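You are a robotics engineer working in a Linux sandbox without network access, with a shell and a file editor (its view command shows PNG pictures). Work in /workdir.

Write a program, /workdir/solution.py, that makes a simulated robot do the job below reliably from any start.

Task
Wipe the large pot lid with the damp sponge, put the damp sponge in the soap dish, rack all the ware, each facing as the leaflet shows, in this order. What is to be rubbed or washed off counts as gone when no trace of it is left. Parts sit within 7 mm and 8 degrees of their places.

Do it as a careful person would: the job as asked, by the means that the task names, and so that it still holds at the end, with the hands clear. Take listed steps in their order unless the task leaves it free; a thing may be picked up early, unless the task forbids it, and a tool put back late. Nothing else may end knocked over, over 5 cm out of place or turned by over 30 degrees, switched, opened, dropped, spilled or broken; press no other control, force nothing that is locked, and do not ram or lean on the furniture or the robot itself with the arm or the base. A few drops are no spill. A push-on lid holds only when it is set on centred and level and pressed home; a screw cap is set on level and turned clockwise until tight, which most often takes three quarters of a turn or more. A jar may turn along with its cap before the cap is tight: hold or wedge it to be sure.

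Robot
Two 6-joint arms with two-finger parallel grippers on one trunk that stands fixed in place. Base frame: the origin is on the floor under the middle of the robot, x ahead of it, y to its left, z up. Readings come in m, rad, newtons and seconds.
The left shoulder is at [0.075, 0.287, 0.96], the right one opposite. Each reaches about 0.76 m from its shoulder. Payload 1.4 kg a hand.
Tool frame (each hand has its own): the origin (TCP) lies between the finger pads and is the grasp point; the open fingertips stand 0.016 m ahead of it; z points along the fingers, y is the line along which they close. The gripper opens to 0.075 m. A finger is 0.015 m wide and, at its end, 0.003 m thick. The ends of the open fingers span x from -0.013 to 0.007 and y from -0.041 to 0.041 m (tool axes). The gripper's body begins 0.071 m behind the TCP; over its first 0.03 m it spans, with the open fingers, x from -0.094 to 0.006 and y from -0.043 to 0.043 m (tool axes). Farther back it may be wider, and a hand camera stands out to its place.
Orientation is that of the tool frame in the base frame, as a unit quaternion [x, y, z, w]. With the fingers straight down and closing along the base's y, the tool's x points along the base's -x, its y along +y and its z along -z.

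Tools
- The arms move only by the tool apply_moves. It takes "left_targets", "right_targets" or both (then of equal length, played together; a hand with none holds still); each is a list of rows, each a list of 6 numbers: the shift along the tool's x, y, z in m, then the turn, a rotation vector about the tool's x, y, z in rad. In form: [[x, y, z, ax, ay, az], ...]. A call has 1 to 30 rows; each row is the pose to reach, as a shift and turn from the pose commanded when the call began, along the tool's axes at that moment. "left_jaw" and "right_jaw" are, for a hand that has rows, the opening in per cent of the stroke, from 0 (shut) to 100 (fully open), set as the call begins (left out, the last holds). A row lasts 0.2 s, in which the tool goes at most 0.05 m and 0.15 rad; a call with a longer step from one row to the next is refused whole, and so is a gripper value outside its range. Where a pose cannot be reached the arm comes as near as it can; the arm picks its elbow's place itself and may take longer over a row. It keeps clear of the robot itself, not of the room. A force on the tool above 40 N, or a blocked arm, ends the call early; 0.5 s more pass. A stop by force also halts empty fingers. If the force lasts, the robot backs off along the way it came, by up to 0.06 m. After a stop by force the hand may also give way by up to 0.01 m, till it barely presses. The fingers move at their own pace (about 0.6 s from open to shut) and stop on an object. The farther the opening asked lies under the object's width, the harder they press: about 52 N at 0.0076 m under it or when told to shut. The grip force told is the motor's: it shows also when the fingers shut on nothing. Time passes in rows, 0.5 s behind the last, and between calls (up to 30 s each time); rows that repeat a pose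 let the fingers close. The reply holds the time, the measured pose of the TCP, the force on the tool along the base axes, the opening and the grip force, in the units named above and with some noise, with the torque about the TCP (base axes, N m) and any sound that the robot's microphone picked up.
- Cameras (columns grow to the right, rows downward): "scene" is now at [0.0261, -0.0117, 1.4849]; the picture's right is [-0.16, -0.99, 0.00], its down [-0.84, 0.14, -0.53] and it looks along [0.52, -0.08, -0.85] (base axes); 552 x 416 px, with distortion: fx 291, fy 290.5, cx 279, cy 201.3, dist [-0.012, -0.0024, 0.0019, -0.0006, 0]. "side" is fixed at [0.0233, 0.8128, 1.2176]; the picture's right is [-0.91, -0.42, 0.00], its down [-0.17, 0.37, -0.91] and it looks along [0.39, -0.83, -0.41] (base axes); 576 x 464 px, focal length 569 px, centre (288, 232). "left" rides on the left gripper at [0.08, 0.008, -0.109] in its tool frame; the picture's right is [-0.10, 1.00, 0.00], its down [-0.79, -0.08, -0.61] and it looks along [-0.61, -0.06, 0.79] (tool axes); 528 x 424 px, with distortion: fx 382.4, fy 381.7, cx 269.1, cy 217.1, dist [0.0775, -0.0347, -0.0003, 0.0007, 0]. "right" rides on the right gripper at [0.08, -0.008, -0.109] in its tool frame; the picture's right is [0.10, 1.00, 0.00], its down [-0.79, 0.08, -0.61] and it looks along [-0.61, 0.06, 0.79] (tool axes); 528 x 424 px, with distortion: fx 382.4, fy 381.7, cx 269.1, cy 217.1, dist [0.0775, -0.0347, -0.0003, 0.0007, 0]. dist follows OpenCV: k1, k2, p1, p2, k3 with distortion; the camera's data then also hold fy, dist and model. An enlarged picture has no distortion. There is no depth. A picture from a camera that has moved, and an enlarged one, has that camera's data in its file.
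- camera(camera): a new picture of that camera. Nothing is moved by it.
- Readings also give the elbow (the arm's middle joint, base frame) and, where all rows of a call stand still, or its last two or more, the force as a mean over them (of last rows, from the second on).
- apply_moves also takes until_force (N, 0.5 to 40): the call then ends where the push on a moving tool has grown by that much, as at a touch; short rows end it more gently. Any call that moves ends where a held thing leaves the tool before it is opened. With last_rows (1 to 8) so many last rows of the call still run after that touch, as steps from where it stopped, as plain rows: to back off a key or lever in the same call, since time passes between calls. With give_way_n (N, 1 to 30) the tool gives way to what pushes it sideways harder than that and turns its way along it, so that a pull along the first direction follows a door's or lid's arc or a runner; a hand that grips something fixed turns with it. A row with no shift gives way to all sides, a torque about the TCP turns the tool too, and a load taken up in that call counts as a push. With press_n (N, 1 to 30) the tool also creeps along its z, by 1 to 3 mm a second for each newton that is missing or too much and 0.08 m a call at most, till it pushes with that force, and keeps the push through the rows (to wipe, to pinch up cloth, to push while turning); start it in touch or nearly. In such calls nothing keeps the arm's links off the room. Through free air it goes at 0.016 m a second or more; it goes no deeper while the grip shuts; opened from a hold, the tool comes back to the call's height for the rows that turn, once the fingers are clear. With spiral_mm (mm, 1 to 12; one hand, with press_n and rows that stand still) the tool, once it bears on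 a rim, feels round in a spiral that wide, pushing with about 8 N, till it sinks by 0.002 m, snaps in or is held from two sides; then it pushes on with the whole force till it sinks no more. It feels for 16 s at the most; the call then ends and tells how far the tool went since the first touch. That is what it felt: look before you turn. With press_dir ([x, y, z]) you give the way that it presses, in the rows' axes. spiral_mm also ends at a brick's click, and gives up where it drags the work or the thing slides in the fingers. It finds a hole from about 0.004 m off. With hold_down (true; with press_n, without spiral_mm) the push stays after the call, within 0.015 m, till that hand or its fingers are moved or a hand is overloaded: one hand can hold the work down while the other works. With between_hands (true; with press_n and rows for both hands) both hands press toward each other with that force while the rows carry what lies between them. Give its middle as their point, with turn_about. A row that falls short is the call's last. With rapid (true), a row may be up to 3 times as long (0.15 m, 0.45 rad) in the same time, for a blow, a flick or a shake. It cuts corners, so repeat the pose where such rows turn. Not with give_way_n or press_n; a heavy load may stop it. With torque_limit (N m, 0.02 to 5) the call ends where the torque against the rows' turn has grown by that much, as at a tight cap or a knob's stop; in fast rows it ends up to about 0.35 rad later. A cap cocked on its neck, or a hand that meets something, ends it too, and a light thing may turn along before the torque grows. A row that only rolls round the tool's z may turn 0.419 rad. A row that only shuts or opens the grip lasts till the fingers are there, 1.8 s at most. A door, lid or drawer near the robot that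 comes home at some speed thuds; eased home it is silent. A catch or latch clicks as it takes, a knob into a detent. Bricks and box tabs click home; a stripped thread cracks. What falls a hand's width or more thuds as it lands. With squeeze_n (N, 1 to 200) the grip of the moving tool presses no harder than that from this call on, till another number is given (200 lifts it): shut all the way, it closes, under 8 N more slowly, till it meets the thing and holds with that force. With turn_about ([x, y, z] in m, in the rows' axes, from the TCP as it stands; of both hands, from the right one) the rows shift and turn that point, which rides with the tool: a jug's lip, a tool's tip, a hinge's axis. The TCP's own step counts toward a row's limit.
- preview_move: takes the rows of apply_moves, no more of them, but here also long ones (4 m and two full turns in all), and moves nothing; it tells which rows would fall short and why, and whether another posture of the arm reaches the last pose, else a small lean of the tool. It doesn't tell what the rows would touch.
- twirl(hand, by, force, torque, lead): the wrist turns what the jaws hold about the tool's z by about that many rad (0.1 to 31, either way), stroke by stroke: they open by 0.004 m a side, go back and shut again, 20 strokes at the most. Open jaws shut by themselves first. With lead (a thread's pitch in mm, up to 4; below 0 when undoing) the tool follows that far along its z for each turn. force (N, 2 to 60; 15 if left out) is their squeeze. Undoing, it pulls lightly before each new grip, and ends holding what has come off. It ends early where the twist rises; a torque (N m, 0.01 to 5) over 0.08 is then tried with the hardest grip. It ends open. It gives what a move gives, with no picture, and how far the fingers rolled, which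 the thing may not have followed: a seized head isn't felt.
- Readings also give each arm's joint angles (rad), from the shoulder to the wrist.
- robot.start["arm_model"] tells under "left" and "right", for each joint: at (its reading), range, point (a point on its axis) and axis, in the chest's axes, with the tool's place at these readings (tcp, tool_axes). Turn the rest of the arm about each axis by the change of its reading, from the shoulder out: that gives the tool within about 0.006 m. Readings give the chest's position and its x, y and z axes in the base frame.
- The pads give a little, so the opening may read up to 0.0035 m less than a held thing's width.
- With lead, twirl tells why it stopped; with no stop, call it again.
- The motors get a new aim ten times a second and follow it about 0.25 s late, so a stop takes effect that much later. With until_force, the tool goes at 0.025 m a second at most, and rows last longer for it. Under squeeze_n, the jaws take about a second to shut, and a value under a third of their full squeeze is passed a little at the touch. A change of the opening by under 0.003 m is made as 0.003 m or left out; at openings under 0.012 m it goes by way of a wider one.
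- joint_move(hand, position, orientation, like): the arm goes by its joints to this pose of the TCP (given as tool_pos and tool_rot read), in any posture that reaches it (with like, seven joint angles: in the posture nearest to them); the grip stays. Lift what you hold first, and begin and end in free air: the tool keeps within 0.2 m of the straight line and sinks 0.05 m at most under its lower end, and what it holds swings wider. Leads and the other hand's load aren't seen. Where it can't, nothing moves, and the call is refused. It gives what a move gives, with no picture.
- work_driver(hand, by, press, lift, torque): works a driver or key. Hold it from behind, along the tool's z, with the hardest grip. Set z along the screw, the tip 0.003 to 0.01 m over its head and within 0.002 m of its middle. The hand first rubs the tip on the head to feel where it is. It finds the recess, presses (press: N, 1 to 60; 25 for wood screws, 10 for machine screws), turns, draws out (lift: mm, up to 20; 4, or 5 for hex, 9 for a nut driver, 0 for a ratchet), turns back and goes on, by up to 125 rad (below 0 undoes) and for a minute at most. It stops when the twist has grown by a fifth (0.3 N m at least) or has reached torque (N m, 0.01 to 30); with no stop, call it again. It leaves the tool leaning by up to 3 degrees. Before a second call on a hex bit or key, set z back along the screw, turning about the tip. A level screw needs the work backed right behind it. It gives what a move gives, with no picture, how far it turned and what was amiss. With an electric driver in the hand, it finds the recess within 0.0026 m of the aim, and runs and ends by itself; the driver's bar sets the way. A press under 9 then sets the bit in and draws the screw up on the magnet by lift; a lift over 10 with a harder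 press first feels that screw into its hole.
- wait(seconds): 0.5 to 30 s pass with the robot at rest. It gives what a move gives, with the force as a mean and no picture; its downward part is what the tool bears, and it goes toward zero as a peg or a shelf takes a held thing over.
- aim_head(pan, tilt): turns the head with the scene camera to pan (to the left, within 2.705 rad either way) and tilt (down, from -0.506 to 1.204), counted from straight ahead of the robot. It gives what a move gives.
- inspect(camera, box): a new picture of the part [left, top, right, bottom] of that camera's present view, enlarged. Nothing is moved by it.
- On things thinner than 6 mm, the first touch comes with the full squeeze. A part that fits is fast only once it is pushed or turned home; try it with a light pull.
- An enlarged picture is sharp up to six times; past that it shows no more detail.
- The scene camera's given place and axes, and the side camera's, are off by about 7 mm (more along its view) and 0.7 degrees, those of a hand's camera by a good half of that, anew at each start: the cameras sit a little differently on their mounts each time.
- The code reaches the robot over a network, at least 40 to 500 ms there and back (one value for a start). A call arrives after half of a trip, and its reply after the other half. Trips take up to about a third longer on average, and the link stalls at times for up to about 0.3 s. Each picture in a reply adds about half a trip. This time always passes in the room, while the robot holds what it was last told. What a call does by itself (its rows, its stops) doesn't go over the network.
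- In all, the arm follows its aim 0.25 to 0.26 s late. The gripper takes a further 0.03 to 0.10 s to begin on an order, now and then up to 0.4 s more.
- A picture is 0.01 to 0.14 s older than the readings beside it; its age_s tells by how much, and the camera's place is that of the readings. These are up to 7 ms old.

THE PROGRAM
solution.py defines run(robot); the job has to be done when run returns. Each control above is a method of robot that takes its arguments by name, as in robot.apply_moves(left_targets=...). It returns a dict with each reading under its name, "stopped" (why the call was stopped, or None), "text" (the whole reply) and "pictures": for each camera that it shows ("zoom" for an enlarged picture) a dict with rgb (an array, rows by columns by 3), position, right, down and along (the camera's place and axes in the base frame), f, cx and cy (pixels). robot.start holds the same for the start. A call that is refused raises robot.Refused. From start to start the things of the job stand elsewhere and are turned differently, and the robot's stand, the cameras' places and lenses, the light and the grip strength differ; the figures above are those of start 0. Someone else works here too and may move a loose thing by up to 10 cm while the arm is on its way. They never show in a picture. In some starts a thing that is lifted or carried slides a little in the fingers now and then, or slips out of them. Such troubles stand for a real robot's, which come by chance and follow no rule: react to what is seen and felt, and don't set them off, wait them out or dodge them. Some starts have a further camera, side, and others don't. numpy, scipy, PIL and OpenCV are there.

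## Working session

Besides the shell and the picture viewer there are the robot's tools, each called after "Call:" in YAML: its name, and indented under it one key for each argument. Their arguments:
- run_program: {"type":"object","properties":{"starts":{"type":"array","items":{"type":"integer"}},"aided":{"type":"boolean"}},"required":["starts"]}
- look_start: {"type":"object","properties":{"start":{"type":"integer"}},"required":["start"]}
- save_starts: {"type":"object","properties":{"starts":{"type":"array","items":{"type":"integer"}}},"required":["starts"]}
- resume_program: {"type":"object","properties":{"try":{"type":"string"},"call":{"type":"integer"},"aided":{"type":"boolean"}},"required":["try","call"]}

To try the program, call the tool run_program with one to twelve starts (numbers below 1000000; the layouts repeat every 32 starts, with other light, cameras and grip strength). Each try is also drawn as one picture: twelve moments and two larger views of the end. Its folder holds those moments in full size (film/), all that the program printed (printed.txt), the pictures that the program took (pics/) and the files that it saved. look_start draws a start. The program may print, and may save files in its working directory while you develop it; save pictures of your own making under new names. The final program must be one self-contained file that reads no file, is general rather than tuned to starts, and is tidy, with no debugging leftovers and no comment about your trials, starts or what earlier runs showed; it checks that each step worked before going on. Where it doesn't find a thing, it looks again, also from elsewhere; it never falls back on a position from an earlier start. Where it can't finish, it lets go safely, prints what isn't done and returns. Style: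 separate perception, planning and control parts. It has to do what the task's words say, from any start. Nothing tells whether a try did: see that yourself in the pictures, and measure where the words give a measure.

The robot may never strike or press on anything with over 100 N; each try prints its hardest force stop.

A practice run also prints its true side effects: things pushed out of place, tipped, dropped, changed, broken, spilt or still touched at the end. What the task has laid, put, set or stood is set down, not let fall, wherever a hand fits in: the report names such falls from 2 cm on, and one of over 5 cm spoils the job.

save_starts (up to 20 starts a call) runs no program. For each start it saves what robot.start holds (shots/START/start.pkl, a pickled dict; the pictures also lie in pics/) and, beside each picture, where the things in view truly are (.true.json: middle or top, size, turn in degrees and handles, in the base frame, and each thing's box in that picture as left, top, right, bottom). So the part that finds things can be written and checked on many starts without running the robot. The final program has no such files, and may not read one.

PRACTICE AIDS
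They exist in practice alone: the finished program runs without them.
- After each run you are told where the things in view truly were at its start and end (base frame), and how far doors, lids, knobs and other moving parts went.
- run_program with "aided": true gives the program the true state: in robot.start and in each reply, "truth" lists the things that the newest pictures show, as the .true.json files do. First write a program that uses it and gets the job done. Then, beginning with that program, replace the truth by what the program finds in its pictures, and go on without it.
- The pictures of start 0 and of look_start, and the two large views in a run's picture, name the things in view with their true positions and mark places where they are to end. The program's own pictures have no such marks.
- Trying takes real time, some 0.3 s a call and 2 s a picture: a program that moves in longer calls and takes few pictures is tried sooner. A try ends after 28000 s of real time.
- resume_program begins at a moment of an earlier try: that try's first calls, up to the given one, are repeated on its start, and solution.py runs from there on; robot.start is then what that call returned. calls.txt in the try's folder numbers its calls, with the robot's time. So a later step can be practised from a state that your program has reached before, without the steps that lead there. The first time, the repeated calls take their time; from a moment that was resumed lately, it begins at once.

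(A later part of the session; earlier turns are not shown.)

```bash
cd /workdir && cat src/90_job.py
```

```text
# ======================================================================================
# The job
# ======================================================================================

class Wiping:
    """One hand holds the large lid by its knob and turns it, the other rubs it with the sponge."""

    def __init__(self, handler, plan):
        self.handler, self.plan, self.swing = handler, plan, 0.0
        self.wiper, self.holder = handler.arms[plan.wiper], handler.arms[plan.holder]
        self.lid, self.sponge = handler.site.the(LARGE_LID), handler.site.the(SPONGE)
        plan.at = shift(*self.lid.at[:2, 3], 0.0) @ spin(Z, heading(plan.at))

    def knob_move(self):
        grasp = spin(Z, heading(self.plan.at) + self.swing - heading(self.lid.at)) @ self.plan.knob_grasp
        return Move(0.0, self.plan.holder, self.lid, grasp, grasp)

    def take_up(self):
        """Take the sponge, by way of a rest on the lid if it cannot be taken in the right hold where it lies; then the knob."""
        handler, site, plan = self.handler, self.handler.site, self.plan
        move = grip_for_wiping(site, self.sponge, plan)
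        if move is None or move.merit < GOOD:
            handler.carry(*plan_moves(site, [self.sponge], seat_on_dome(self.lid, heading(plan.at)))[:1])
            handler.park(plan.holder)
            move = grip_for_wiping(site, self.sponge, plan)
        if move is None:
            raise Trouble("the sponge is not yet where the wiping hand can take it")
        handler.take(move)
        self.wiper.in_hand = inverse(plan.hold)
        handler.go(plan.wiper, plan.aside(0.12))
        handler.grasp(self.knob_move())

    def swing_to(self, angle):
        self.holder.follow(self.plan.on_knob(np.linspace(self.swing, angle, 5)[1:]), 0.1)
        self.holder.settle(0.002)
        self.swing = angle

    def turn_lid(self, facing):
        """Turn the lid, stroke by stroke, until this angle of it faces the wiping hand."""
        left = np.angle(np.exp(1j * (heading(self.plan.at) - facing - heading(self.lid.at))))
        while abs(left) > 0.04:
            stroke = np.clip(self.swing + left, -WIPE_SWING, WIPE_SWING) - self.swing
            if abs(stroke) > 0.04:
                self.swing_to(self.swing + stroke)
                left, self.lid.at = left - stroke, self.plan.at @ spin(Z, heading(self.lid.at) + stroke - heading(self.plan.at))
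            else:
                self.holder.grip(BY_KNOB.release)
                self.holder.held = None
                self.swing_to(-self.swing)
                self.handler.look_closely(self.plan.holder, self.lid, 0.02)
                self.holder.follow([self.lid.at @ self.knob_move().grasp])
                if not self.handler.shut_on(self.knob_move()):
                    raise Trouble("the knob is not in the fingers")
        self.handler.check_grip(self.plan.holder)

    def rub(self, depth):
        plan = self.plan
        self.wiper.follow([plan.stroke(0.0, 0.025), plan.stroke(0.0, 0.004)], 0.15)
        there_and_back = WIPE_ARC * np.array([0.0] + 2 * [0.5, 1.0, 0.5, 0.0, -0.5, -1.0, -0.5, 0.0])
        rubbed = self.wiper.follow(plan.stroke(there_and_back, -depth), 0.11)
        TRACE("rubbed", self.wiper, self.sponge)
        self.wiper.follow([plan.stroke(0.0, 0.025)], 0.15)
        self.handler.check_grip(plan.wiper)
        if not rubbed:
            raise Trouble("the sponge was stopped on the lid")

    def clean(self):
        """Rub along the stain and beyond its ends; while any of it shows, all round the lid."""
        along, around = [(degrees(-45, 45, 45), 0.008), (degrees(-66, 66, 44), 0.011)], [(degrees(-160, 160, 40), 0.011)]
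        for rounds in [along] * self.handler.site.stain_seen + [around]:
            for facings, depth in rounds:
                now = np.angle(np.exp(1j * (heading(self.plan.at) - heading(self.lid.at))))
                for facing in facings if now < 0 else facings[::-1]:
                    self.turn_lid(facing)
                    self.rub(depth)
                self.wiper.follow([self.plan.aside(0.08)], 0.15)
                TRACE("seen", is_clean(self.holder.look(), self.lid, self.holder.at))
            if is_clean(self.holder.look(), self.lid, self.holder.at):
                return
        raise Trouble("the stain does not come off")

    def finish(self):
        self.handler.let_go(self.plan.holder, self.holder.at @ shift(0.0, 0.0, -0.06))
        self.handler.park(self.plan.holder)


class Job(Handler):
    def __init__(self, robot):
        super().__init__(robot)
        self.wiped = False
        self.troubles = (Trouble, robot.Refused, ValueError, cv2.error)  # the last two: a fit or search had nothing to work on

    def recover(self):
        """Empty the hands, get them clear and look again."""
        for _ in range(3):
            try:
                self.free_hands()
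                return self.site.drainer is None or self.survey()
            except self.troubles as trouble:
                print(f"More trouble: {trouble}.")
                TRACE("trouble", trouble)
        raise Trouble("the hands do not get clear")

    def attempt(self, step, tries):
        """Do a step; after trouble, recover and start it anew."""
        for _ in range(tries):
            try:
                step()
                return True
            except self.troubles as trouble:
                print(f"Trouble: {trouble}.")
                TRACE("trouble", trouble)
                self.recover()
        return False

    def get_ready(self):
        self.park()
        self.find_drainer()
        self.survey()
        for hand in HANDS:
            self.calibrate(hand)
        if missing_from(self.site.things):
            self.survey()

    def wipe_lid(self):
        site = self.site
        if site.the(LARGE_LID).astray:
            self.carry(*righting_moves(site, site.the(LARGE_LID)))
            self.survey()
        lid, sponge, plan = site.the(LARGE_LID), site.the(SPONGE), plan_wipe(site)
        TRACE("wipe", plan)
        if covers(plan.at, sponge):
            self.carry(move_aside(site, sponge, plan))
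        if norm(gap(plan.at, lid.at)[:2]) > 0.001:
            self.carry(direct_move(site, lid, seat_on_table(LARGE_LID, plan.at)))
            self.survey()
            if norm(gap(plan.at, site.the(LARGE_LID).at)[:2]) > 0.015:
                raise Trouble("the large lid is not where it was put")
        wiping = Wiping(self, plan)
        wiping.take_up()
        wiping.clean()
        self.wiped = True
        wiping.finish()
        seat = seat_in_dish(site.the(DISH))
        if ways_to_seat(self.planner(plan.wiper), seat, plan.hold[None])[0][0] < GOOD:
            seat = seat_on_dome(wiping.lid, heading(plan.at))
        self.put(plan.wiper, seat)
        if seat.host.kind is DISH:
            self.survey()

    def put_sponge_away(self):
        """Bring the sponge into the dish; there, set it nearer the middle if it is off."""
        site = self.site
        for _ in range(3):
            sponge, seat = site.the(SPONGE), seat_in_dish(site.the(DISH))
            if not site.sponge_is_in_dish():
                self.carry(*plan_moves(site, [sponge], seat)[:1])
            elif move := not is_centred(sponge, seat.host) and direct_move(site, sponge, seat):
                self.carry(move)
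            else:
                return
            self.survey()
        if not site.sponge_is_in_dish():
            raise Trouble("the sponge is not in the soap dish")

    def shove_drainer(self, shove):
        TRACE("pull", shove)
        way = way_to_shove(self.site, shove)
        if way is None:
            raise Trouble("no hand gets at the drainer to slide it")
        (hand, clear, ready, end), arm = way, self.arms[way[0]]
        self.go(hand, clear, 0.0)
        arm.settle()
        if arm.feel(ready) > 0.008:
            raise Trouble("the fingers do not get at the drainer")
        arm.drag(end)
        TRACE("drawn", arm)
        arm.follow([nudged(arm.at, 0.006 * gap(ready, end) / norm(gap(ready, end)))], 0.03)
        arm.follow([arm.at @ shift(0.0, 0.0, -0.06)], 0.04)

    def draw_drainer_near(self):
        """Where seats are at the edge of the arms' reach, make room for the drainer and slide it nearer."""
        for _ in range(10):
            pull = plan_pull(self.site)
            if pull is None:
                return
            if moves := next_moves(self.site, [thing for thing in self.site.things if thing.astray and thing.kind in WARE]):
                self.carry(moves[0])
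            elif ware := in_the_way(self.site, pull):
                self.carry(move_clear_of(self.site, pull, ware[0]))
            else:
                self.shove_drainer(pull)
            self.survey()
            TRACE("checkpoint", pull)

    def push_drainer_back(self):
        for _ in range(6):
            if self.site.drainer_is_displaced():
                self.shove_drainer(plan_push(self.site))
                self.survey()
                TRACE("checkpoint", None)

    def rack_one(self, move):
        self.carry(move)
        self.survey(move.thing if move.seat.racked else None)

    def rack_ware(self):
        self.attempt(self.draw_drainer_near, 6)
        tries = {(kind, astray): 6 if astray else 4 + 3 * kind.count for kind in WARE for astray in (False, True)}
        while moves := next_moves(self.site, [thing for kind in WARE for thing in self.site.loose(kind) if tries[kind, thing.astray]]):
            tries[moves[0].thing.kind, moves[0].thing.astray] -= 1
            self.attempt(lambda: self.rack_one(moves[0]), 1)
            TRACE("checkpoint", moves[0])
        self.attempt(self.push_drainer_back, 4)

    def left_undone(self):
        site = self.site
        return (["wiping the large lid"] * (not self.wiped) + ["putting the sponge in the soap dish"] * (not site.sponge_is_in_dish())
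                + [f"racking a {seat.kind.name}" for seat in site.open_seats()] + ["racking the ware"] * (not site.seats)
                + [f"seating a {thing.kind.name} properly" for thing in site.things if thing.askew]
                + ["pushing the drainer back"] * bool(site.drainer_is_displaced()))

    def do(self):
        if (self.attempt(self.get_ready, 3) and self.attempt(lambda: self.wiped or self.wipe_lid(), 8)
                and self.attempt(self.put_sponge_away, 4)):
            self.rack_ware()
            if not self.site.sponge_is_in_dish():
                self.attempt(self.put_sponge_away, 4)


def run(robot):
    job = Job(robot)
    try:
        job.do()
    except job.troubles as trouble:
        print(f"Giving up: {trouble}.")
    undone = job.left_undone()
    print(f"Not done: {'; '.join(undone)}." if undone else "The job is done.")
```

```bash
cd /workdir && cat dev/off.py && cat src/60_grasps.py && cat src/50_planning.py
```

```text
from sol import *
import pickle,time,json,sys,types
import sol as _s
np.set_printoptions(precision=2,suppress=True,linewidth=200)
L=pickle.load(open('/workdir/dev/layouts.pkl','rb'));K={k.name:k for k in KINDS}
ST=pickle.load(open('/workdir/shots/0/start.pkl','rb'));FR=pickle.load(open('/workdir/dev/fronts.pkl','rb'))
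Kind.__repr__=lambda s:s.name
class R: start=ST;Refused=KeyError
def world(s):
    w=Job(R);t=w.site;t.drainer=L[s][0];t.front=FR[s];t.things=[Thing(K[n],at) for n,at in L[s][1]];t.seats=seats_in(t.drainer);t.home=t.drainer
    for h,a in w.arms.items(): a.q=a.aim=a.calibration.joints(PARKED[h])[0]
    return w
_m=types.ModuleType('solx');sys.modules['solx']=_m
_m.__dict__.update({k:v for k,v in _s.__dict__.items() if isinstance(v,type)});_m._kind=lambda n:K[n]
def load(p): return pickle.load(open('/workdir/runs/'+p+'.pkl','rb'))[1]
def pic(run,name):
    p=json.load(open(f'/workdir/runs/{run}/pics/{name}.json'));p['rgb']=cv2.imread(f'/workdir/runs/{run}/pics/{name}.png')[:,:,::-1];return View(p)
def dots(im,v,P,c,k=1,r=1):
    for u in v.project(P)[0]: cv2.circle(im,(int((u[0]+.5)*k*16-8),int((u[1]+.5)*k*16-8)),int(16*r),c,-1,cv2.LINE_AA,4)
def lean_of(g): return round(float(np.degrees(angle_between(g[:3,2],-Z))))
import glob,os
def names(run,cam):
    return sorted((int(os.path.basename(f).split('_')[0]),os.path.basename(f)[:-5]) for f in glob.glob(f'/workdir/runs/{run}/pics/*_{cam}.json'))
def handpic(w,run,name):
    h=name.split('_')[1];v=pic(run,name);c=w.arms[h].calibration
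    q=backward(h,v.told@inverse(c.nominal_mount))[0];v.at=c.tool(q)@c.mount();v.q=q;return v
def surveys(run):
    "groups of consecutive scene zooms"
    ns=[n for n in names(run,'zoom')];gs=[]
    for k,n in ns:
        if gs and gs[-1][-1][0]==k-1: gs[-1].append((k,n))
        else: gs.append([(k,n)])
    return [[n for _,n in g] for g in gs if len(g)>8]
def mosaic(w,run,group,area=None):
    vs=[pic(run,n) for n in group]
    for v in vs: v.at=w.scene.at@inverse(w.scene.told)@v.told
    if area is None: area=w.site.drainer[:3,3]+corners((-0.4,0.26),(-0.7,0.7),(0.0,0.09))
    return overhead_view(vs,area)
def unpacked(d):
    v = View.__new__(View); v.rgb = cv2.imdecode(d['jpg'], 1); v.hidden = cv2.imdecode(d['hidden'], 0); v.focal, v.centre, v.at = d['focal'], d['centre'], d['at']
    v.height, v.width = v.hidden.shape; v.told = v.at; v.smooth = cv2.GaussianBlur(v.rgb.astype(np.float32), (0, 0), 0.7); return v
def drawn(view, models, colours=None):
    im = view.rgb[:, :, ::-1].copy()
    for k, (edges, at) in enumerate(models):
        at = inverse(at) @ view.at; _, p, n = edges(view, at)
        for u in view.project(p[::2], at)[0]: cv2.circle(im, (int(u[0] * 16), int(u[1] * 16)), 10, colours[k] if colours else (0, 0, 255), -1, cv2.LINE_AA, 4)
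    return im
def sheet(ims,cols,name='m'):
    h,w=ims[0].shape[:2];ims=[cv2.resize(i,(w,h)) for i in ims]
    while len(ims)%cols: ims.append(ims[0]*0)
    cv2.imwrite('/workdir/pics/%s.png'%name,np.vstack([np.hstack(ims[i:i+cols]) for i in range(0,len(ims),cols)]))
class Refused(Exception): pass
# ======================================================================================
# Planning: grasps and the ways into the seats
# ======================================================================================

LOOK_BACK, NEAR_BACK, ENTRY_BACK, LOOK_HEIGHT, LIFT = 0.11, 0.04, 0.022, 0.105, 0.06


@dataclass
class Handling:
    """How a kind of thing is taken; grasps and holds are tool poses in the thing's frame."""
    grasps: np.ndarray  # as the fingers shut
    holds: np.ndarray  # once the thing hangs in them
    costs: np.ndarray
    jaw: float  # the opening on the way in
    widths: tuple  # the openings that tell that it is held
    release: float  # the opening that lets it go, at least
    squeeze: float
    bite: float = 0.0  # the least opening at which the first touch is deep enough


def from_above(heights, leans, best, *rest):
    """Grasps that pinch a thing's axis at these heights, the lower the better, with the hand leaning by these degrees."""
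    heights, leans = (grid.ravel() for grid in np.meshgrid(heights, leans, indexing="ij"))
    grasps = tool_pose(np.outer(heights, Z), 0.0, np.radians(leans)) @ inverse(PADS)
    return Handling(grasps, grasps, np.abs(leans - best) / 90 + 150 * (heights - heights.min()), *rest)


def swivelled(hold, angle):
    """A hold after the hand has turned by this angle about the line between its pads."""
    return hold @ PADS @ spin(-Y, angle) @ inverse(PADS)


def swivel_in(kind, hold):
    """How far a thing is swivelled in the fingers for this hold: the table keeps the hand from lying along a lid."""
    return np.radians(40) * (kind in LIDS) * (hold[..., 2, 2] > -0.35)


def by_knob():
    lid = from_above(KNOB_MIDDLE, (-39, -35, -30, -25, 0, 20, 35, 45, 52, 58, 92, 98), -35, 0.06, (0.024, 0.034), 0.046, 50.0)
    return replace(lid, grasps=swivelled(lid.holds, -swivel_in(LARGE_LID, lid.holds)))


def by_flange():
    """A plate is pinched by its flange from the side; as it is lifted it lines up with the fingers."""
    tips, rolls = shift(0.0, 0.0, -FINGER_TIP), np.tile([-np.pi / 2, np.pi / 2], 3)
    slopes = np.repeat(np.radians([27, 30, 33]), 2)
    return Handling(tool_pose((-0.0585, 0.0, 0.0117), 0.0, np.pi / 2 - slopes, rolls) @ tips,
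                    tool_pose((-0.0615, 0.0, FLANGE_Z), 0.0, np.pi / 2, rolls) @ tips,
                    np.repeat([0.0, 0.35, 1.0], 2), 0.017, (0.0008, 0.009), 0.012, 50.0, 0.005)


LEANS, BY_KNOB = range(-20, 61, 10), by_knob()
HANDLING = {SPONGE: from_above((0.02, 0.03), range(-20, 41, 10), 0, STROKE, (0.015, 0.06), 0.064, 10.0),
            LARGE_LID: BY_KNOB, SMALL_LID: BY_KNOB, PLATE: by_flange(),
            TUMBLER: from_above(0.064, LEANS, 15, STROKE, (0.043, 0.06), 0.062, 15.0),
            BOWL: from_above(0.021, LEANS, 15, STROKE, (0.052, 0.067), 0.069, 15.0),
            CADDY: from_above(0.072, LEANS, 15, STROKE, (0.047, 0.06), 0.066, 40.0)}


def from_all_round(cup, near_top, near_foot):
    """Grasps for a cup that has fallen over."""
    leans = np.array([*range(-70, 71, 10), *range(90, 271, 15)])
    grasps = tool_pose(np.outer(np.where(leans < 90, near_top, near_foot), Z), 0.0, np.radians(leans)) @ shift(0.0, 0.0, -0.004)
    return replace(HANDLING[cup], grasps=grasps, holds=grasps, costs=np.zeros(len(leans)))


RIGHTING = {TUMBLER: from_all_round(TUMBLER, 0.058, 0.03), BOWL: from_all_round(BOWL, 0.02, 0.015),
            CADDY: from_all_round(CADDY, 0.064, 0.03)}


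def spins_of(kind):
    """The turns about its own axis that leave a thing as it is."""
    return spin(Z, degrees(0, 355, 7.5 if kind.round else 180))


def ways_to_take(grasps):
    """For each grasp the tool poses from which to look, halfway, near, about to close in, at the thing, half lifted and lifted.

    Fingers that stand one above the other close in along the table.
    """
    back, along = grasps @ shift(0.0, 0.0, -LOOK_BACK), grasps[..., :3, 2]
    lowest = carried(back, hand_points(0.03))[..., 2].min(-1)
    look, near = shift(0.0, 0.0, np.maximum(LOOK_HEIGHT - lowest, 0.0)) @ back, grasps @ shift(0.0, 0.0, -NEAR_BACK)
    entry = pose(None, -ENTRY_BACK * np.where(np.abs(grasps[..., 2:3, 1]) > 0.5, along * [1, 1, 0], along)) @ grasps
    return np.stack([look, (look + near) / 2, near, entry, grasps, shift(0.0, 0.0, LIFT / 2) @ grasps, shift(0.0, 0.0, LIFT) @ grasps], -3)


def ways_to_stand(seat, holds):
    """Tool poses (hovering, lined up, seated, withdrawn) that stand a held thing on a seat, and their costs."""
    seated, above = seat.at @ holds[:, None], seat.ridge - seat.at[2, 3]
    ways = [shift(0.0, 0.0, above + 0.04) @ seated, shift(0.0, 0.0, above + 0.015) @ seated, seated, seated @ shift(0.0, 0.0, -0.06)]
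    return np.stack(ways, 2), 0.0


def ways_to_lay(seat, holds):
    """The same for a plate on the table: the hand slopes, so the far edge comes down first and the plate turns in the fingers."""
    tips = holds @ shift(0.0, 0.0, FINGER_TIP)
    tilts, axes = np.radians(28) + np.arcsin(tips[:, 2, 2]), np.cross(Z, tips[:, :3, 2])
    seated = seat.at @ nudged(tips, np.c_[0 * axes, axes * (tilts / norm(axes))[:, None]]) @ shift(0.0, 0.0, -FINGER_TIP)
    touching = shift(0.0, 0.0, -carried(seated @ inverse(holds), np.vstack(PLATE.parts))[..., 2].min(-1)) @ seated
    withdrawn = pose(None, -0.03 * seated[:, :3, 2] * [1.0, 1.0, 0.2]) @ seated
    return np.stack([shift(0.0, 0.0, 0.04) @ touching, shift(0.0, 0.0, 0.015) @ touching, touching, seated, withdrawn], 1)[:, None], 0.0


def ways_to_ring(seat, holds):
    """The same for the cutlery cup: tipped toward the hand, it dips the low edge of its foot into the ring and slides home.

    Where the reach is short, it goes all the way down tipped, and rights itself.
    """
    outward = (holds[:, None, :3, 2] - holds[:, None, :3, 0]) * [1, 1, 0]
    outward, last = outward / norm(outward)[..., None], degrees(0, 12, 6)

    def tipped(angles, out, up):
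        rise = np.outer(up + seat.kind.radius * np.sin(angles), Z)
        return seat.at @ pose(matrix(np.cross(outward, Z) * angles[:, None]), out * outward + rise) @ holds[:, None]

    first, above, seated = np.full(len(last), np.radians(13)), seat.ridge - seat.at[2, 3], tipped(last, 0.0, 0.0)
    ways = [tipped(first, 0.005, above + 0.04), tipped(first, 0.005, above + 0.012), tipped(first, 0.005, above - 0.008),
            tipped(first, -0.008, above - 0.011), tipped((first + last) / 2, -0.004, above - 0.02), seated, seated @ shift(0.0, 0.0, -0.06)]
    return np.stack(ways, 2), 6 * last


def ways_to_slot(seat, holds):
    """The same for a lid or plate: its rim dips between the wires, moves up to the rear one and goes down.

    Where the reach is short, it leans; a plate then goes as deep as the slot lets it, and for the rest turns in the fingers.
    """
    flange = seat.at @ shift(0.0, 0.0, FLANGE_Z if seat.kind is PLATE else 0.0)
    rear, foot = flange[:3, 2] * (1 if seat.kind is PLATE else -1), pose(None, flange[:3, 3] - seat.kind.radius * Z)
    leans, axis, depth = degrees(3, 21 if seat.kind is PLATE else 9, 3), np.cross(rear, Z), WIRE_Z - foot[2, 3]
    play = np.minimum(leans, np.radians(6 if seat.kind is PLATE else 9))

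    def leaning(angles, down=depth, across=0.0):
        return (pose(None, np.multiply.outer(depth - down, Z) + across * rear) @ foot @ spin(axis, angles) @ inverse(foot)
                @ seat.at @ holds[:, None])

    seated = nudged(leaning(play) @ PINCH, np.outer(leans - play, np.r_[0, 0, 0, axis])) @ inverse(PINCH)
    free = np.clip(0.005 / np.tan(leans), 0.017, depth - 0.008)
    ways = [leaning(leans, down, -0.006) for down in (-0.046, -0.016, 0.01)]
    ways += [leaning(leans, np.minimum(free, 0.022)), leaning(leans, free), seated, seated @ shift(0.0, 0.0, -0.05)]
    return np.stack(ways, 2), 2 * (leans - leans[0]) + 3 * (leans - play)


def merits(planner, ways, opening):
    """How good each way is, up to 3, by reach, clearance and past failures; minus infinity where it cannot be gone."""
    ease, body, ample = planner.ease(ways).min(-1), hand_points(opening), 0.018
    room = np.where(ease > 0, ample, 0.0)
    for stretch in (ways[..., -3:, :, :], ways[..., :-3, :, :]):
        if stretch[room > 0.002].size:
            room[room > 0.002] = np.minimum(room[room > 0.002], planner.room(stretch[room > 0.002], body, ample).min(-1))
    failures = sum((norm(((ways - T) * [0.04, 0.04, 0.04, 1.0]).reshape(ways.shape[:-2] + (16,))) < 0.012).any(-1) for T in planner.mishaps)
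    return np.where(room > 0.002, np.minimum(ease / 0.3, 1.0) + 2 * room / ample - 0.6 * failures, -np.inf)


def ways_to_seat(planner, seat, holds):
    """For each hold, the merit and the tool poses of the best way to bring the thing to its seat."""
    if seat.any_way_round:
        scores, ways = ways_to_seat(planner, replace(seat, any_way_round=False), spins_of(seat.kind) @ holds[0])
        return np.full(len(holds), scores.max()), [ways[scores.argmax()]] * len(holds)
    plain = ways_to_lay if seat.kind is PLATE else ways_to_stand
    ways, costs = {WIRE_Z: ways_to_slot, RING_TOP: ways_to_ring}.get(seat.ridge, plain)(seat, holds)
    scores = merits(planner, ways, HANDLING[seat.kind].release) - costs
    return scores.max(1), ways[np.arange(len(holds)), scores.argmax(1)]


# ======================================================================================
# Planning: clearance, reach and routes
# ======================================================================================

LINK_RADIUS, FAR = 0.036, 0.046
TRUNK = ([block((-0.4, 0.158), (-0.46, 0.46), (0.0, 0.863)), drum(0.05, 0.8, 1.6)]
         + [drum(0.055, 0.8, 1.0, arm_root(hand)[:2]) for hand in HANDS])  # deck, mast and the arms' feet, in the base frame


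def clearance(points, solids, far=FAR):
    """The least distance of each set of points (..., n, 3) from the solids, up to `far`."""
    sets = points.reshape((-1,) + points.shape[-2:])
    columns, least = np.ascontiguousarray(sets.swapaxes(1, 2)), np.full(len(sets), far)
    low, high = np.reshape([solid.bounds for solid in solids], (-1, 2, 1, 3)).swapaxes(0, 1)
    apart = norm(np.maximum(np.maximum(low - columns.max(2), columns.min(2) - high), 0.0))
    for k in np.flatnonzero((apart < far).any(1)):
        near = apart[k] < least
        least[near] = np.minimum(least[near], solids[k].distance(sets[near].reshape(-1, 3)).reshape(-1, sets.shape[1]).min(1))
    return least.reshape(points.shape[:-2])


def off_segment(points, a, b):
    """The least distance of each set of points from its segment."""
    points, along = points - a[..., None, :], (b - a)[..., None, :]
    share = np.clip(points @ along.swapaxes(-1, -2) / norm(along)[..., None] ** 2, 0.0, 1.0)
    return norm(points - share * along).min(-1)


def link(a, b):
    axis = np.cross(Z, b - a)
    return Solid(pose(matrix(axis / max(norm(axis), 1e-9) * angle_between(Z, b - a)), (a + b) / 2),
                 (LINK_RADIUS, norm(b - a) / 2 + LINK_RADIUS))


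def arm_solids(calibration, q, opening):
    shoulder, elbow, wrist, tool = arm_frames(calibration.hand, calibration.true_joints(q))
    solids = [link(shoulder, elbow), link(elbow, wrist[:3, 3]), link(wrist[:3, 3], tool[:3, 3] - tool[:3, :3] @ WRIST_TO_TOOL)]
    hand = [block((-0.096, 0.006), (-0.043, 0.043), (-0.09, -0.058)), block((-0.096, -0.013), (-0.032, 0.032), (-0.2, -0.09)),
            block((-0.013, 0.105), (-0.022, 0.022), (-0.14, -0.104))]
    for (front, _, _), (back, x, thickness) in zip(FINGER_SECTIONS[::2], FINGER_SECTIONS[2::2]):
        hand.append(block((x, 0.007), (-opening / 2 - thickness, opening / 2 + thickness), (back, front)))
    return [s.moved(calibration.foot()) for s in solids + [s.moved(tool) for s in hand]]


class Planner:
    """Reach, clearance and routes for one arm among given solids; mishaps are tool poses at which something failed."""

    def __init__(self, calibration, solids, mishaps=()):
        self.calibration, self.solids, self.mishaps = calibration, solids, mishaps
        self.random = np.random.default_rng(0)

    def ease(self, T):
        """How far tool poses lie within the arm's limits (rad; below zero is out of reach)."""
        q, spare = self.calibration.joints(T)
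        bend = np.sign(spare) * np.sqrt(15.0 * np.abs(spare)) - 0.2
        wrist = np.pi / 2 - 0.12 - np.abs(q[..., 4] - np.pi / 2)
        return np.minimum(np.minimum(q - LIMITS[:, 0], LIMITS[:, 1] - q).min(-1) - 0.02, np.minimum(bend, wrist))

    def room_at(self, q, body, far=FAR):
        """The clearance of the arm and of `body` (points in the tool frame) at joint readings.

        The robot shuns its own trunk by what it reads, so the pose as read has to be clear of that too.
        """
        shoulder, elbow, wrist, tool = arm_frames(self.calibration.hand, self.calibration.true_joints(q))
        foot, wrist, points = self.calibration.foot(), wrist[..., :3, 3], carried(tool, body)
        knuckle = tool[..., :3, 3] - tool[..., :3, :3] @ WRIST_TO_TOOL
        spine = np.stack([wrist + share * (elbow - wrist) for share in (0.0, 0.15, 0.3, 0.5)]
                         + [knuckle, (wrist + knuckle) / 2], -2)
        front = points[..., body[:, 2] > -0.15, :]
        own = np.minimum(off_segment(front, shoulder, elbow) - 0.06, off_segment(front, elbow, wrist) - 0.04)
        return np.minimum.reduce([clearance(carried(foot, points), self.solids, far), np.where(own < 0, own, far),
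                                  clearance(carried(foot, spine), self.solids, far + LINK_RADIUS) - LINK_RADIUS,
                                  clearance(carried(forward(self.calibration.hand, q), body), TRUNK, far)])

    def room(self, T, body, far=FAR):
        return self.room_at(self.calibration.joints(T)[0], body, far)

    def route(self, start, goal, body):
        """Corner points in joint space of a short way that keeps its distance."""
        ends = np.array([start, goal])
        margins = np.minimum(self.room_at(ends, body), 0.03)
        tools = self.calibration.tool(ends)
        lifted = [[q for q, T in zip(self.calibration.joints(raised)[0], raised) if self.ease(T) > 0] + [end]
                  for end, tool in zip(ends, tools)
                  for raised in [np.array([shift(0.0, 0.0, up) @ tool @ shift(0.0, 0.0, -back)
                                           for up in (0.03, 0.07, 0.12) for back in (0.0, 0.05)])]]
        for count, spread, tipping in ((1, 0.0, 0.0), (30, 0.02, 0.0), (40, 0.2, 0.0), (80, 0.4, 0.3), (160, 0.7, 1.0), (300, 0.9, 1.0)):
            first, last = (np.array(qs)[self.random.integers(len(qs), size=count)] if spread else end[None]
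                           for qs, end in zip(lifted, ends))
            detour = spread * self.random.normal(size=(count, 6)) * [0.5, 0.7, 0.7, tipping, tipping, tipping]
            detour[:, 3] -= detour[:, 1] + detour[:, 2]
            middle = np.clip((first + last) / 2 + detour, *EASY_LIMITS.T)
            ways = np.stack(np.broadcast_arrays(start, first, middle if spread else (first + last) / 2, last, goal), 1)
            for way in ways[np.argsort(norm(np.diff(ways, axis=1)).sum(1))]:
                qs = np.vstack([start, subdivided(self.calibration.hand, way, 0.02, 0.08)])
                moved = np.r_[0.0, np.cumsum(norm(np.diff(self.calibration.tool(qs)[:, :3, 3], axis=0)))]
                needed = np.minimum(np.minimum(margins[0] + 0.15 * moved, margins[1] + 0.15 * (moved[-1] - moved)), 0.03) - 0.004
                if all((self.room_at(qs[part], body) > needed[part]).all() for part in (np.s_[::4], np.s_[:])):
                    return way
        raise Trouble("no clear way for the arm")


def subdivided(hand, way, length, angle):
    """Joint readings along a way (its start left out) in steps of at most this length and angle."""
    out = []
    for a, b in zip(way, way[1:]):
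        probe = forward(hand, np.linspace(a, b, 9))
        steps = gap(probe[1:], probe[:-1]) * 8
        count = max(norm(steps[:, :3]).max() / length, norm(steps[:, 3:]).max() / angle, np.abs(b - a).max() / angle)
        out += list(np.linspace(a, b, int(np.ceil(count)) + 1)[1:])
    return np.array(out or [way[-1]])


def viewpoints(planner, aims, margin):
    """Tool poses, within reach and clear by the margin, from which the hand's camera looks down at one of the aims."""
    n, draw = 4000, planner.random.uniform
    tools = tool_pose(np.zeros(3), draw(-1.6, 1.6, n), draw(-0.5, 0.9, n), draw(-1.9, 1.9, n))
    cameras = tools @ planner.calibration.mount()
    sight = cameras[:, :3, 2] - 0.25 * cameras[:, :3, 1]
    tools[:, :3, 3] = planner.random.choice(aims, n) - sight * draw(0.2, 0.36, (n, 1)) - cameras[:, :3, 3]
    tools = tools[(sight[:, 2] < -0.5) & (planner.ease(tools) > 0.05)]
    return tools[planner.room(tools, hand_points(STROKE)) > margin] if len(tools) else tools


def loftiest(planner, tools):
    """The one of these tool poses that has the camera highest, with little roll of the wrist."""
    heights = (tools @ planner.calibration.mount())[:, 2, 3]
    return tools[np.argmax(heights - 0.05 * np.abs(planner.calibration.joints(tools)[0][:, 5]))]


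def looking_pose(planner, drainer, visited):
    """A tool pose with a good view of the drainer, in a posture unlike those visited."""
    aims = carried(drainer, corners(np.linspace(-0.06, 0.03, 8), np.linspace(-0.06, 0.1, 12), (0.04,)))
    tools = viewpoints(planner, aims, 0.045 if len(visited) < 2 else 0.035)
    if not len(tools):
        raise Trouble("there is no place from which to look at the drainer")
    if not visited:
        return loftiest(planner, tools)
    return tools[norm((planner.calibration.joints(tools)[0][:, None] - visited) * [3, 2, 1.5, 1, 1, 0.6]).min(1).argmax()]
```

```bash
cd /workdir && cut -c1-200 runs/053_start181/log.txt | grep -n -E 'PULL|TROUBLE|cutlery|drawn|drainer|call ' | grep -v SAVED | head -80
```

```text
1:survey seated 14  d001 drainer [0. 0.] -2.2 t 7 c12 w18 p5
2:   at cutlery cup [ 410.6 -503.4   -0. ] 1
50:survey seated 14  d007 drainer [-0.1  0. ] -2.2 t 214 c108 w314 p20
104:survey seated 14  d027 drainer [-0.1  0. ] -2.2 t 576 c328 w2162 p28
107:PULL Shove(y=0.065, slide=np.float64(-0.03791417983817437)) t 576 c328 w2166 p32
108:  call 331 apply_moves t 595.1 stopped in row 13 (left hand): the force on the tool changed by as much as  []
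109:  call 332 apply_moves t 596.7 stopped in row 3 (left hand): the force on the tool changed by as much as w []
110:TROUBLE the fingers do not get at the drainer t 597 c332 w2183 p32 draw_drainer_near>shove_drainer
111:survey seated 14  d029 drainer [-22.    3.8] -1.1 t 614 c348 w2215 p39
112:PULL Shove(y=0.17, slide=np.float64(-0.01571621094259419)) t 614 c348 w2217 p41
132:  drawn [10.7  5.4 16.8] [  71.8    4.    11.6   19.  -288.1   47.2]
133:survey seated 14  d031 drainer [-31.4   3.9] 1.4 t 666 c383 w2281 p48
135:PULL Shove(y=0.065, slide=np.float64(-0.006329862617406021)) t 666 c383 w2282 p49
151:  drawn [ 9.9 -1.   6.4] [  35.     1.4   16.9   12.8 -153.6  -14.7]
152:survey seated 14  d033 drainer [-38.    2.7] 2.6 t 716 c418 w2338 p51
168:survey seated 14  d038 drainer [-38.    2.7] 2.6 t 767 c453 w2400 p56
179:survey seated 14  d042 drainer [-38.    2.7] 2.6 t 808 c483 w2446 p60
196:survey seated 14  d047 drainer [-38.    2.7] 2.6 t 866 c523 w2516 p63
221:survey seated 14  d056 drainer [-37.9   2.7] 2.6 t 957 c591 w2649 p71
234:survey seated 14  d061 drainer [-38.    2.7] 2.6 t 1014 c629 w2712 p77
247:survey seated 14  d066 drainer [-38.    2.7] 2.6 t 1061 c660 w2767 p84
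260:survey seated 14  d071 drainer [-38.    2.7] 2.6 t 1111 c694 w2822 p91
280:survey seated 14  d078 drainer [-38.    2.7] 2.6 t 1190 c748 w2917 p100
316:survey seated 14  d093 drainer [-37.8   2.7] 2.6 t 1331 c860 w3094 p108
318:MOVE right cutlery cup [ 410.5 -503.4   -0. ] to [764.7 -85.1  15.3] merit 0.62 lean 60 t 1331 c860 w3096 p111
319:   fit ying cutlery cup 0.89 [ 1.9  2.1  0.8 -6.4  6.   0. ] d094
320:   fit ying cutlery cup 0.93 [ 0.4  0.2  3.1 -2.5 -3.   0. ] d095
321:  shut cutlery cup open 56.6 F [-0.6 -0.1  0.8] miss [ 1.6 -0.7  0.5 -0.1 -3.  -0.9] [] t 1355 c873 w3112 p111
322:  lifted cutlery cup open 56.2 F [ 0.4 -0.4 -0.8] miss [-1.6  0.8 -1.3  0.5  2.  -6.3] [] t 1360 c876 w3118 p111
323:  hover cutlery cup open 56.2 F [-3.9 -1.9 -0.4] miss [-4.9  2.3  7.4  0.3 -1.6 -3.4] [] t 1365 c877 w3127 p111
324:   fit held cutlery cup 0.71 [ 1.5 -0.3 -1.6 -3.4  8.6  1.6] d096
326:  in cutlery cup open 56.2 F [-1.4  0.   0.9] miss [  3.6   1.2   7.4   8.  -23.3   3.8] ['8.3'] t 1373 c885 w3141 p111
327:  in cutlery cup open 56.2 F [2.8 1.7 0.2] miss [  6.1   3.5   6.   13.1 -27.6  13.2] ['9.3'] t 1375 c889 w3150 p111
328:  in cutlery cup open 56.2 F [-6.6 -0.2  3.9] miss [  6.7   3.4  15.9  20.9 -47.6  16.2] ['17.6'] t 1377 c893 w3159 p112
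329:  hover cutlery cup open 56.2 F [-3.  -0.5  0.4] miss [  2.8  -2.2   2.9   5.9 -16.7  -2.2] [] t 1383 c899 w3174 p112
330:   fit held cutlery cup 0.70 [ 0.1 -0.1 -0.1  1.7  7.1 -0.7] d100
332:  in cutlery cup open 56.2 F [-1.1  0.2  0.7] miss [  3.6   2.    8.6   6.1 -22.7  -2. ] ['9.5'] t 1390 c906 w3187 p112
333:  in cutlery cup open 56.2 F [2.3 1.6 0.7] miss [  3.5   3.3   4.8   7.8 -15.6   6.5] ['6.8'] t 1392 c910 w3196 p112
334:  call 911 apply_moves t 1393.9 stopped in row 3 (right hand): the force on the tool changed by as much as  []
335:  in cutlery cup open 56.2 F [ 0.1 -1.   2.6] miss [ 4.6  8.  -4.6  3.3  5.1 15.3] ['16.1'] t 1394 c911 w3201 p112
336:  hover cutlery cup open 56.2 F [ 1.4  1.2 -1.2] miss [-0.3  0.6 -3.5 -1.3  3.8  3.1] [] t 1400 c918 w3216 p112
337:   fit held cutlery cup 0.71 [ 0.7  0.3 -1.5 -4.5 12.8  2.3] d103
339:  in cutlery cup open 56.2 F [-0.8  0.2  2. ] miss [  1.9   1.2   6.7   2.7 -13.5   2.2] ['7.0'] t 1408 c926 w3231 p112
340:  in cutlery cup open 56.2 F [ 5.2  1.7 -1.4] miss [-0.6  3.7  2.8  6.8 -7.5 13.1] ['4.7'] t 1409 c927 w3236 p112
341:  call 928 apply_moves t 1411.2 stopped in row 3 (right hand): the force on the tool changed by as much as  []
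342:  in cutlery cup open 56.2 F [-1.9 -0.9  3.5] miss [ 2.6  5.6 -2.1  4.2  0.8 20.2] ['10.2'] t 1411 c928 w3242 p112
343:  in cutlery cup open 56.0 F [-8.4 -2.6  8. ] miss [  7.6   9.9  21.4  35.7 -67.3  32.8] ['24.8'] t 1414 c932 w3253 p112
344:  hover cutlery cup open 55.9 F [ 0.3 -0.1 -0.5] miss [-0.5  0.7 -3.  -2.1  7.3 -2.2] [] t 1421 c939 w3272 p112
345:   fit held cutlery cup 0.74 [  6.7   0.2 -18.7   4.1 221.6  -2.7] d106
347:TROUBLE the cutlery cup does not go into its place t 1421 c941 w3273 p112 <lambda>>rack_one>carry>put
348:  hover cutlery cup open 55.9 F [0.1 0.3 0. ] miss [-1.4 -0.2 -2.3 -0.6  9.7  1.4] [] t 1428 c947 w3286 p112
349:   fit held cutlery cup 0.68 [ 1.6  0.4 -4.2 -9.  64.2  9. ] d108
350:  in cutlery cup open 55.9 F [-4.6 -0.4  4.3] miss [-0.4 -1.   3.3 -2.6 -0.9 -4.2] ['3.5'] t 1436 c955 w3300 p113
351:  out cutlery cup open 65.7 F [ 1.3 -0.8 -1.3] miss [-0.7 -0.3 -1.2 -4.2 -0.1  1.3] [] t 1439 c957 w3303 p113
352:survey seated 14  d109 drainer [-37.9   2.7] 2.6 t 1445 c966 w3312 p114
353:   at cutlery cup [ 764.3 -279.9   -0. ] 3
366:survey seated 14  d114 drainer [-37.9   2.7] 2.6 t 1495 c1001 w3365 p119
379:survey seated 14  d119 drainer [-37.8   2.7] 2.6 t 1541 c1031 w3412 p121
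392:survey seated 14  d124 drainer [-38.1   2.7] 2.5 t 1585 c1064 w3460 p123
394:END ['racking a cutlery cup'] t 1585.3 wall 3463
```

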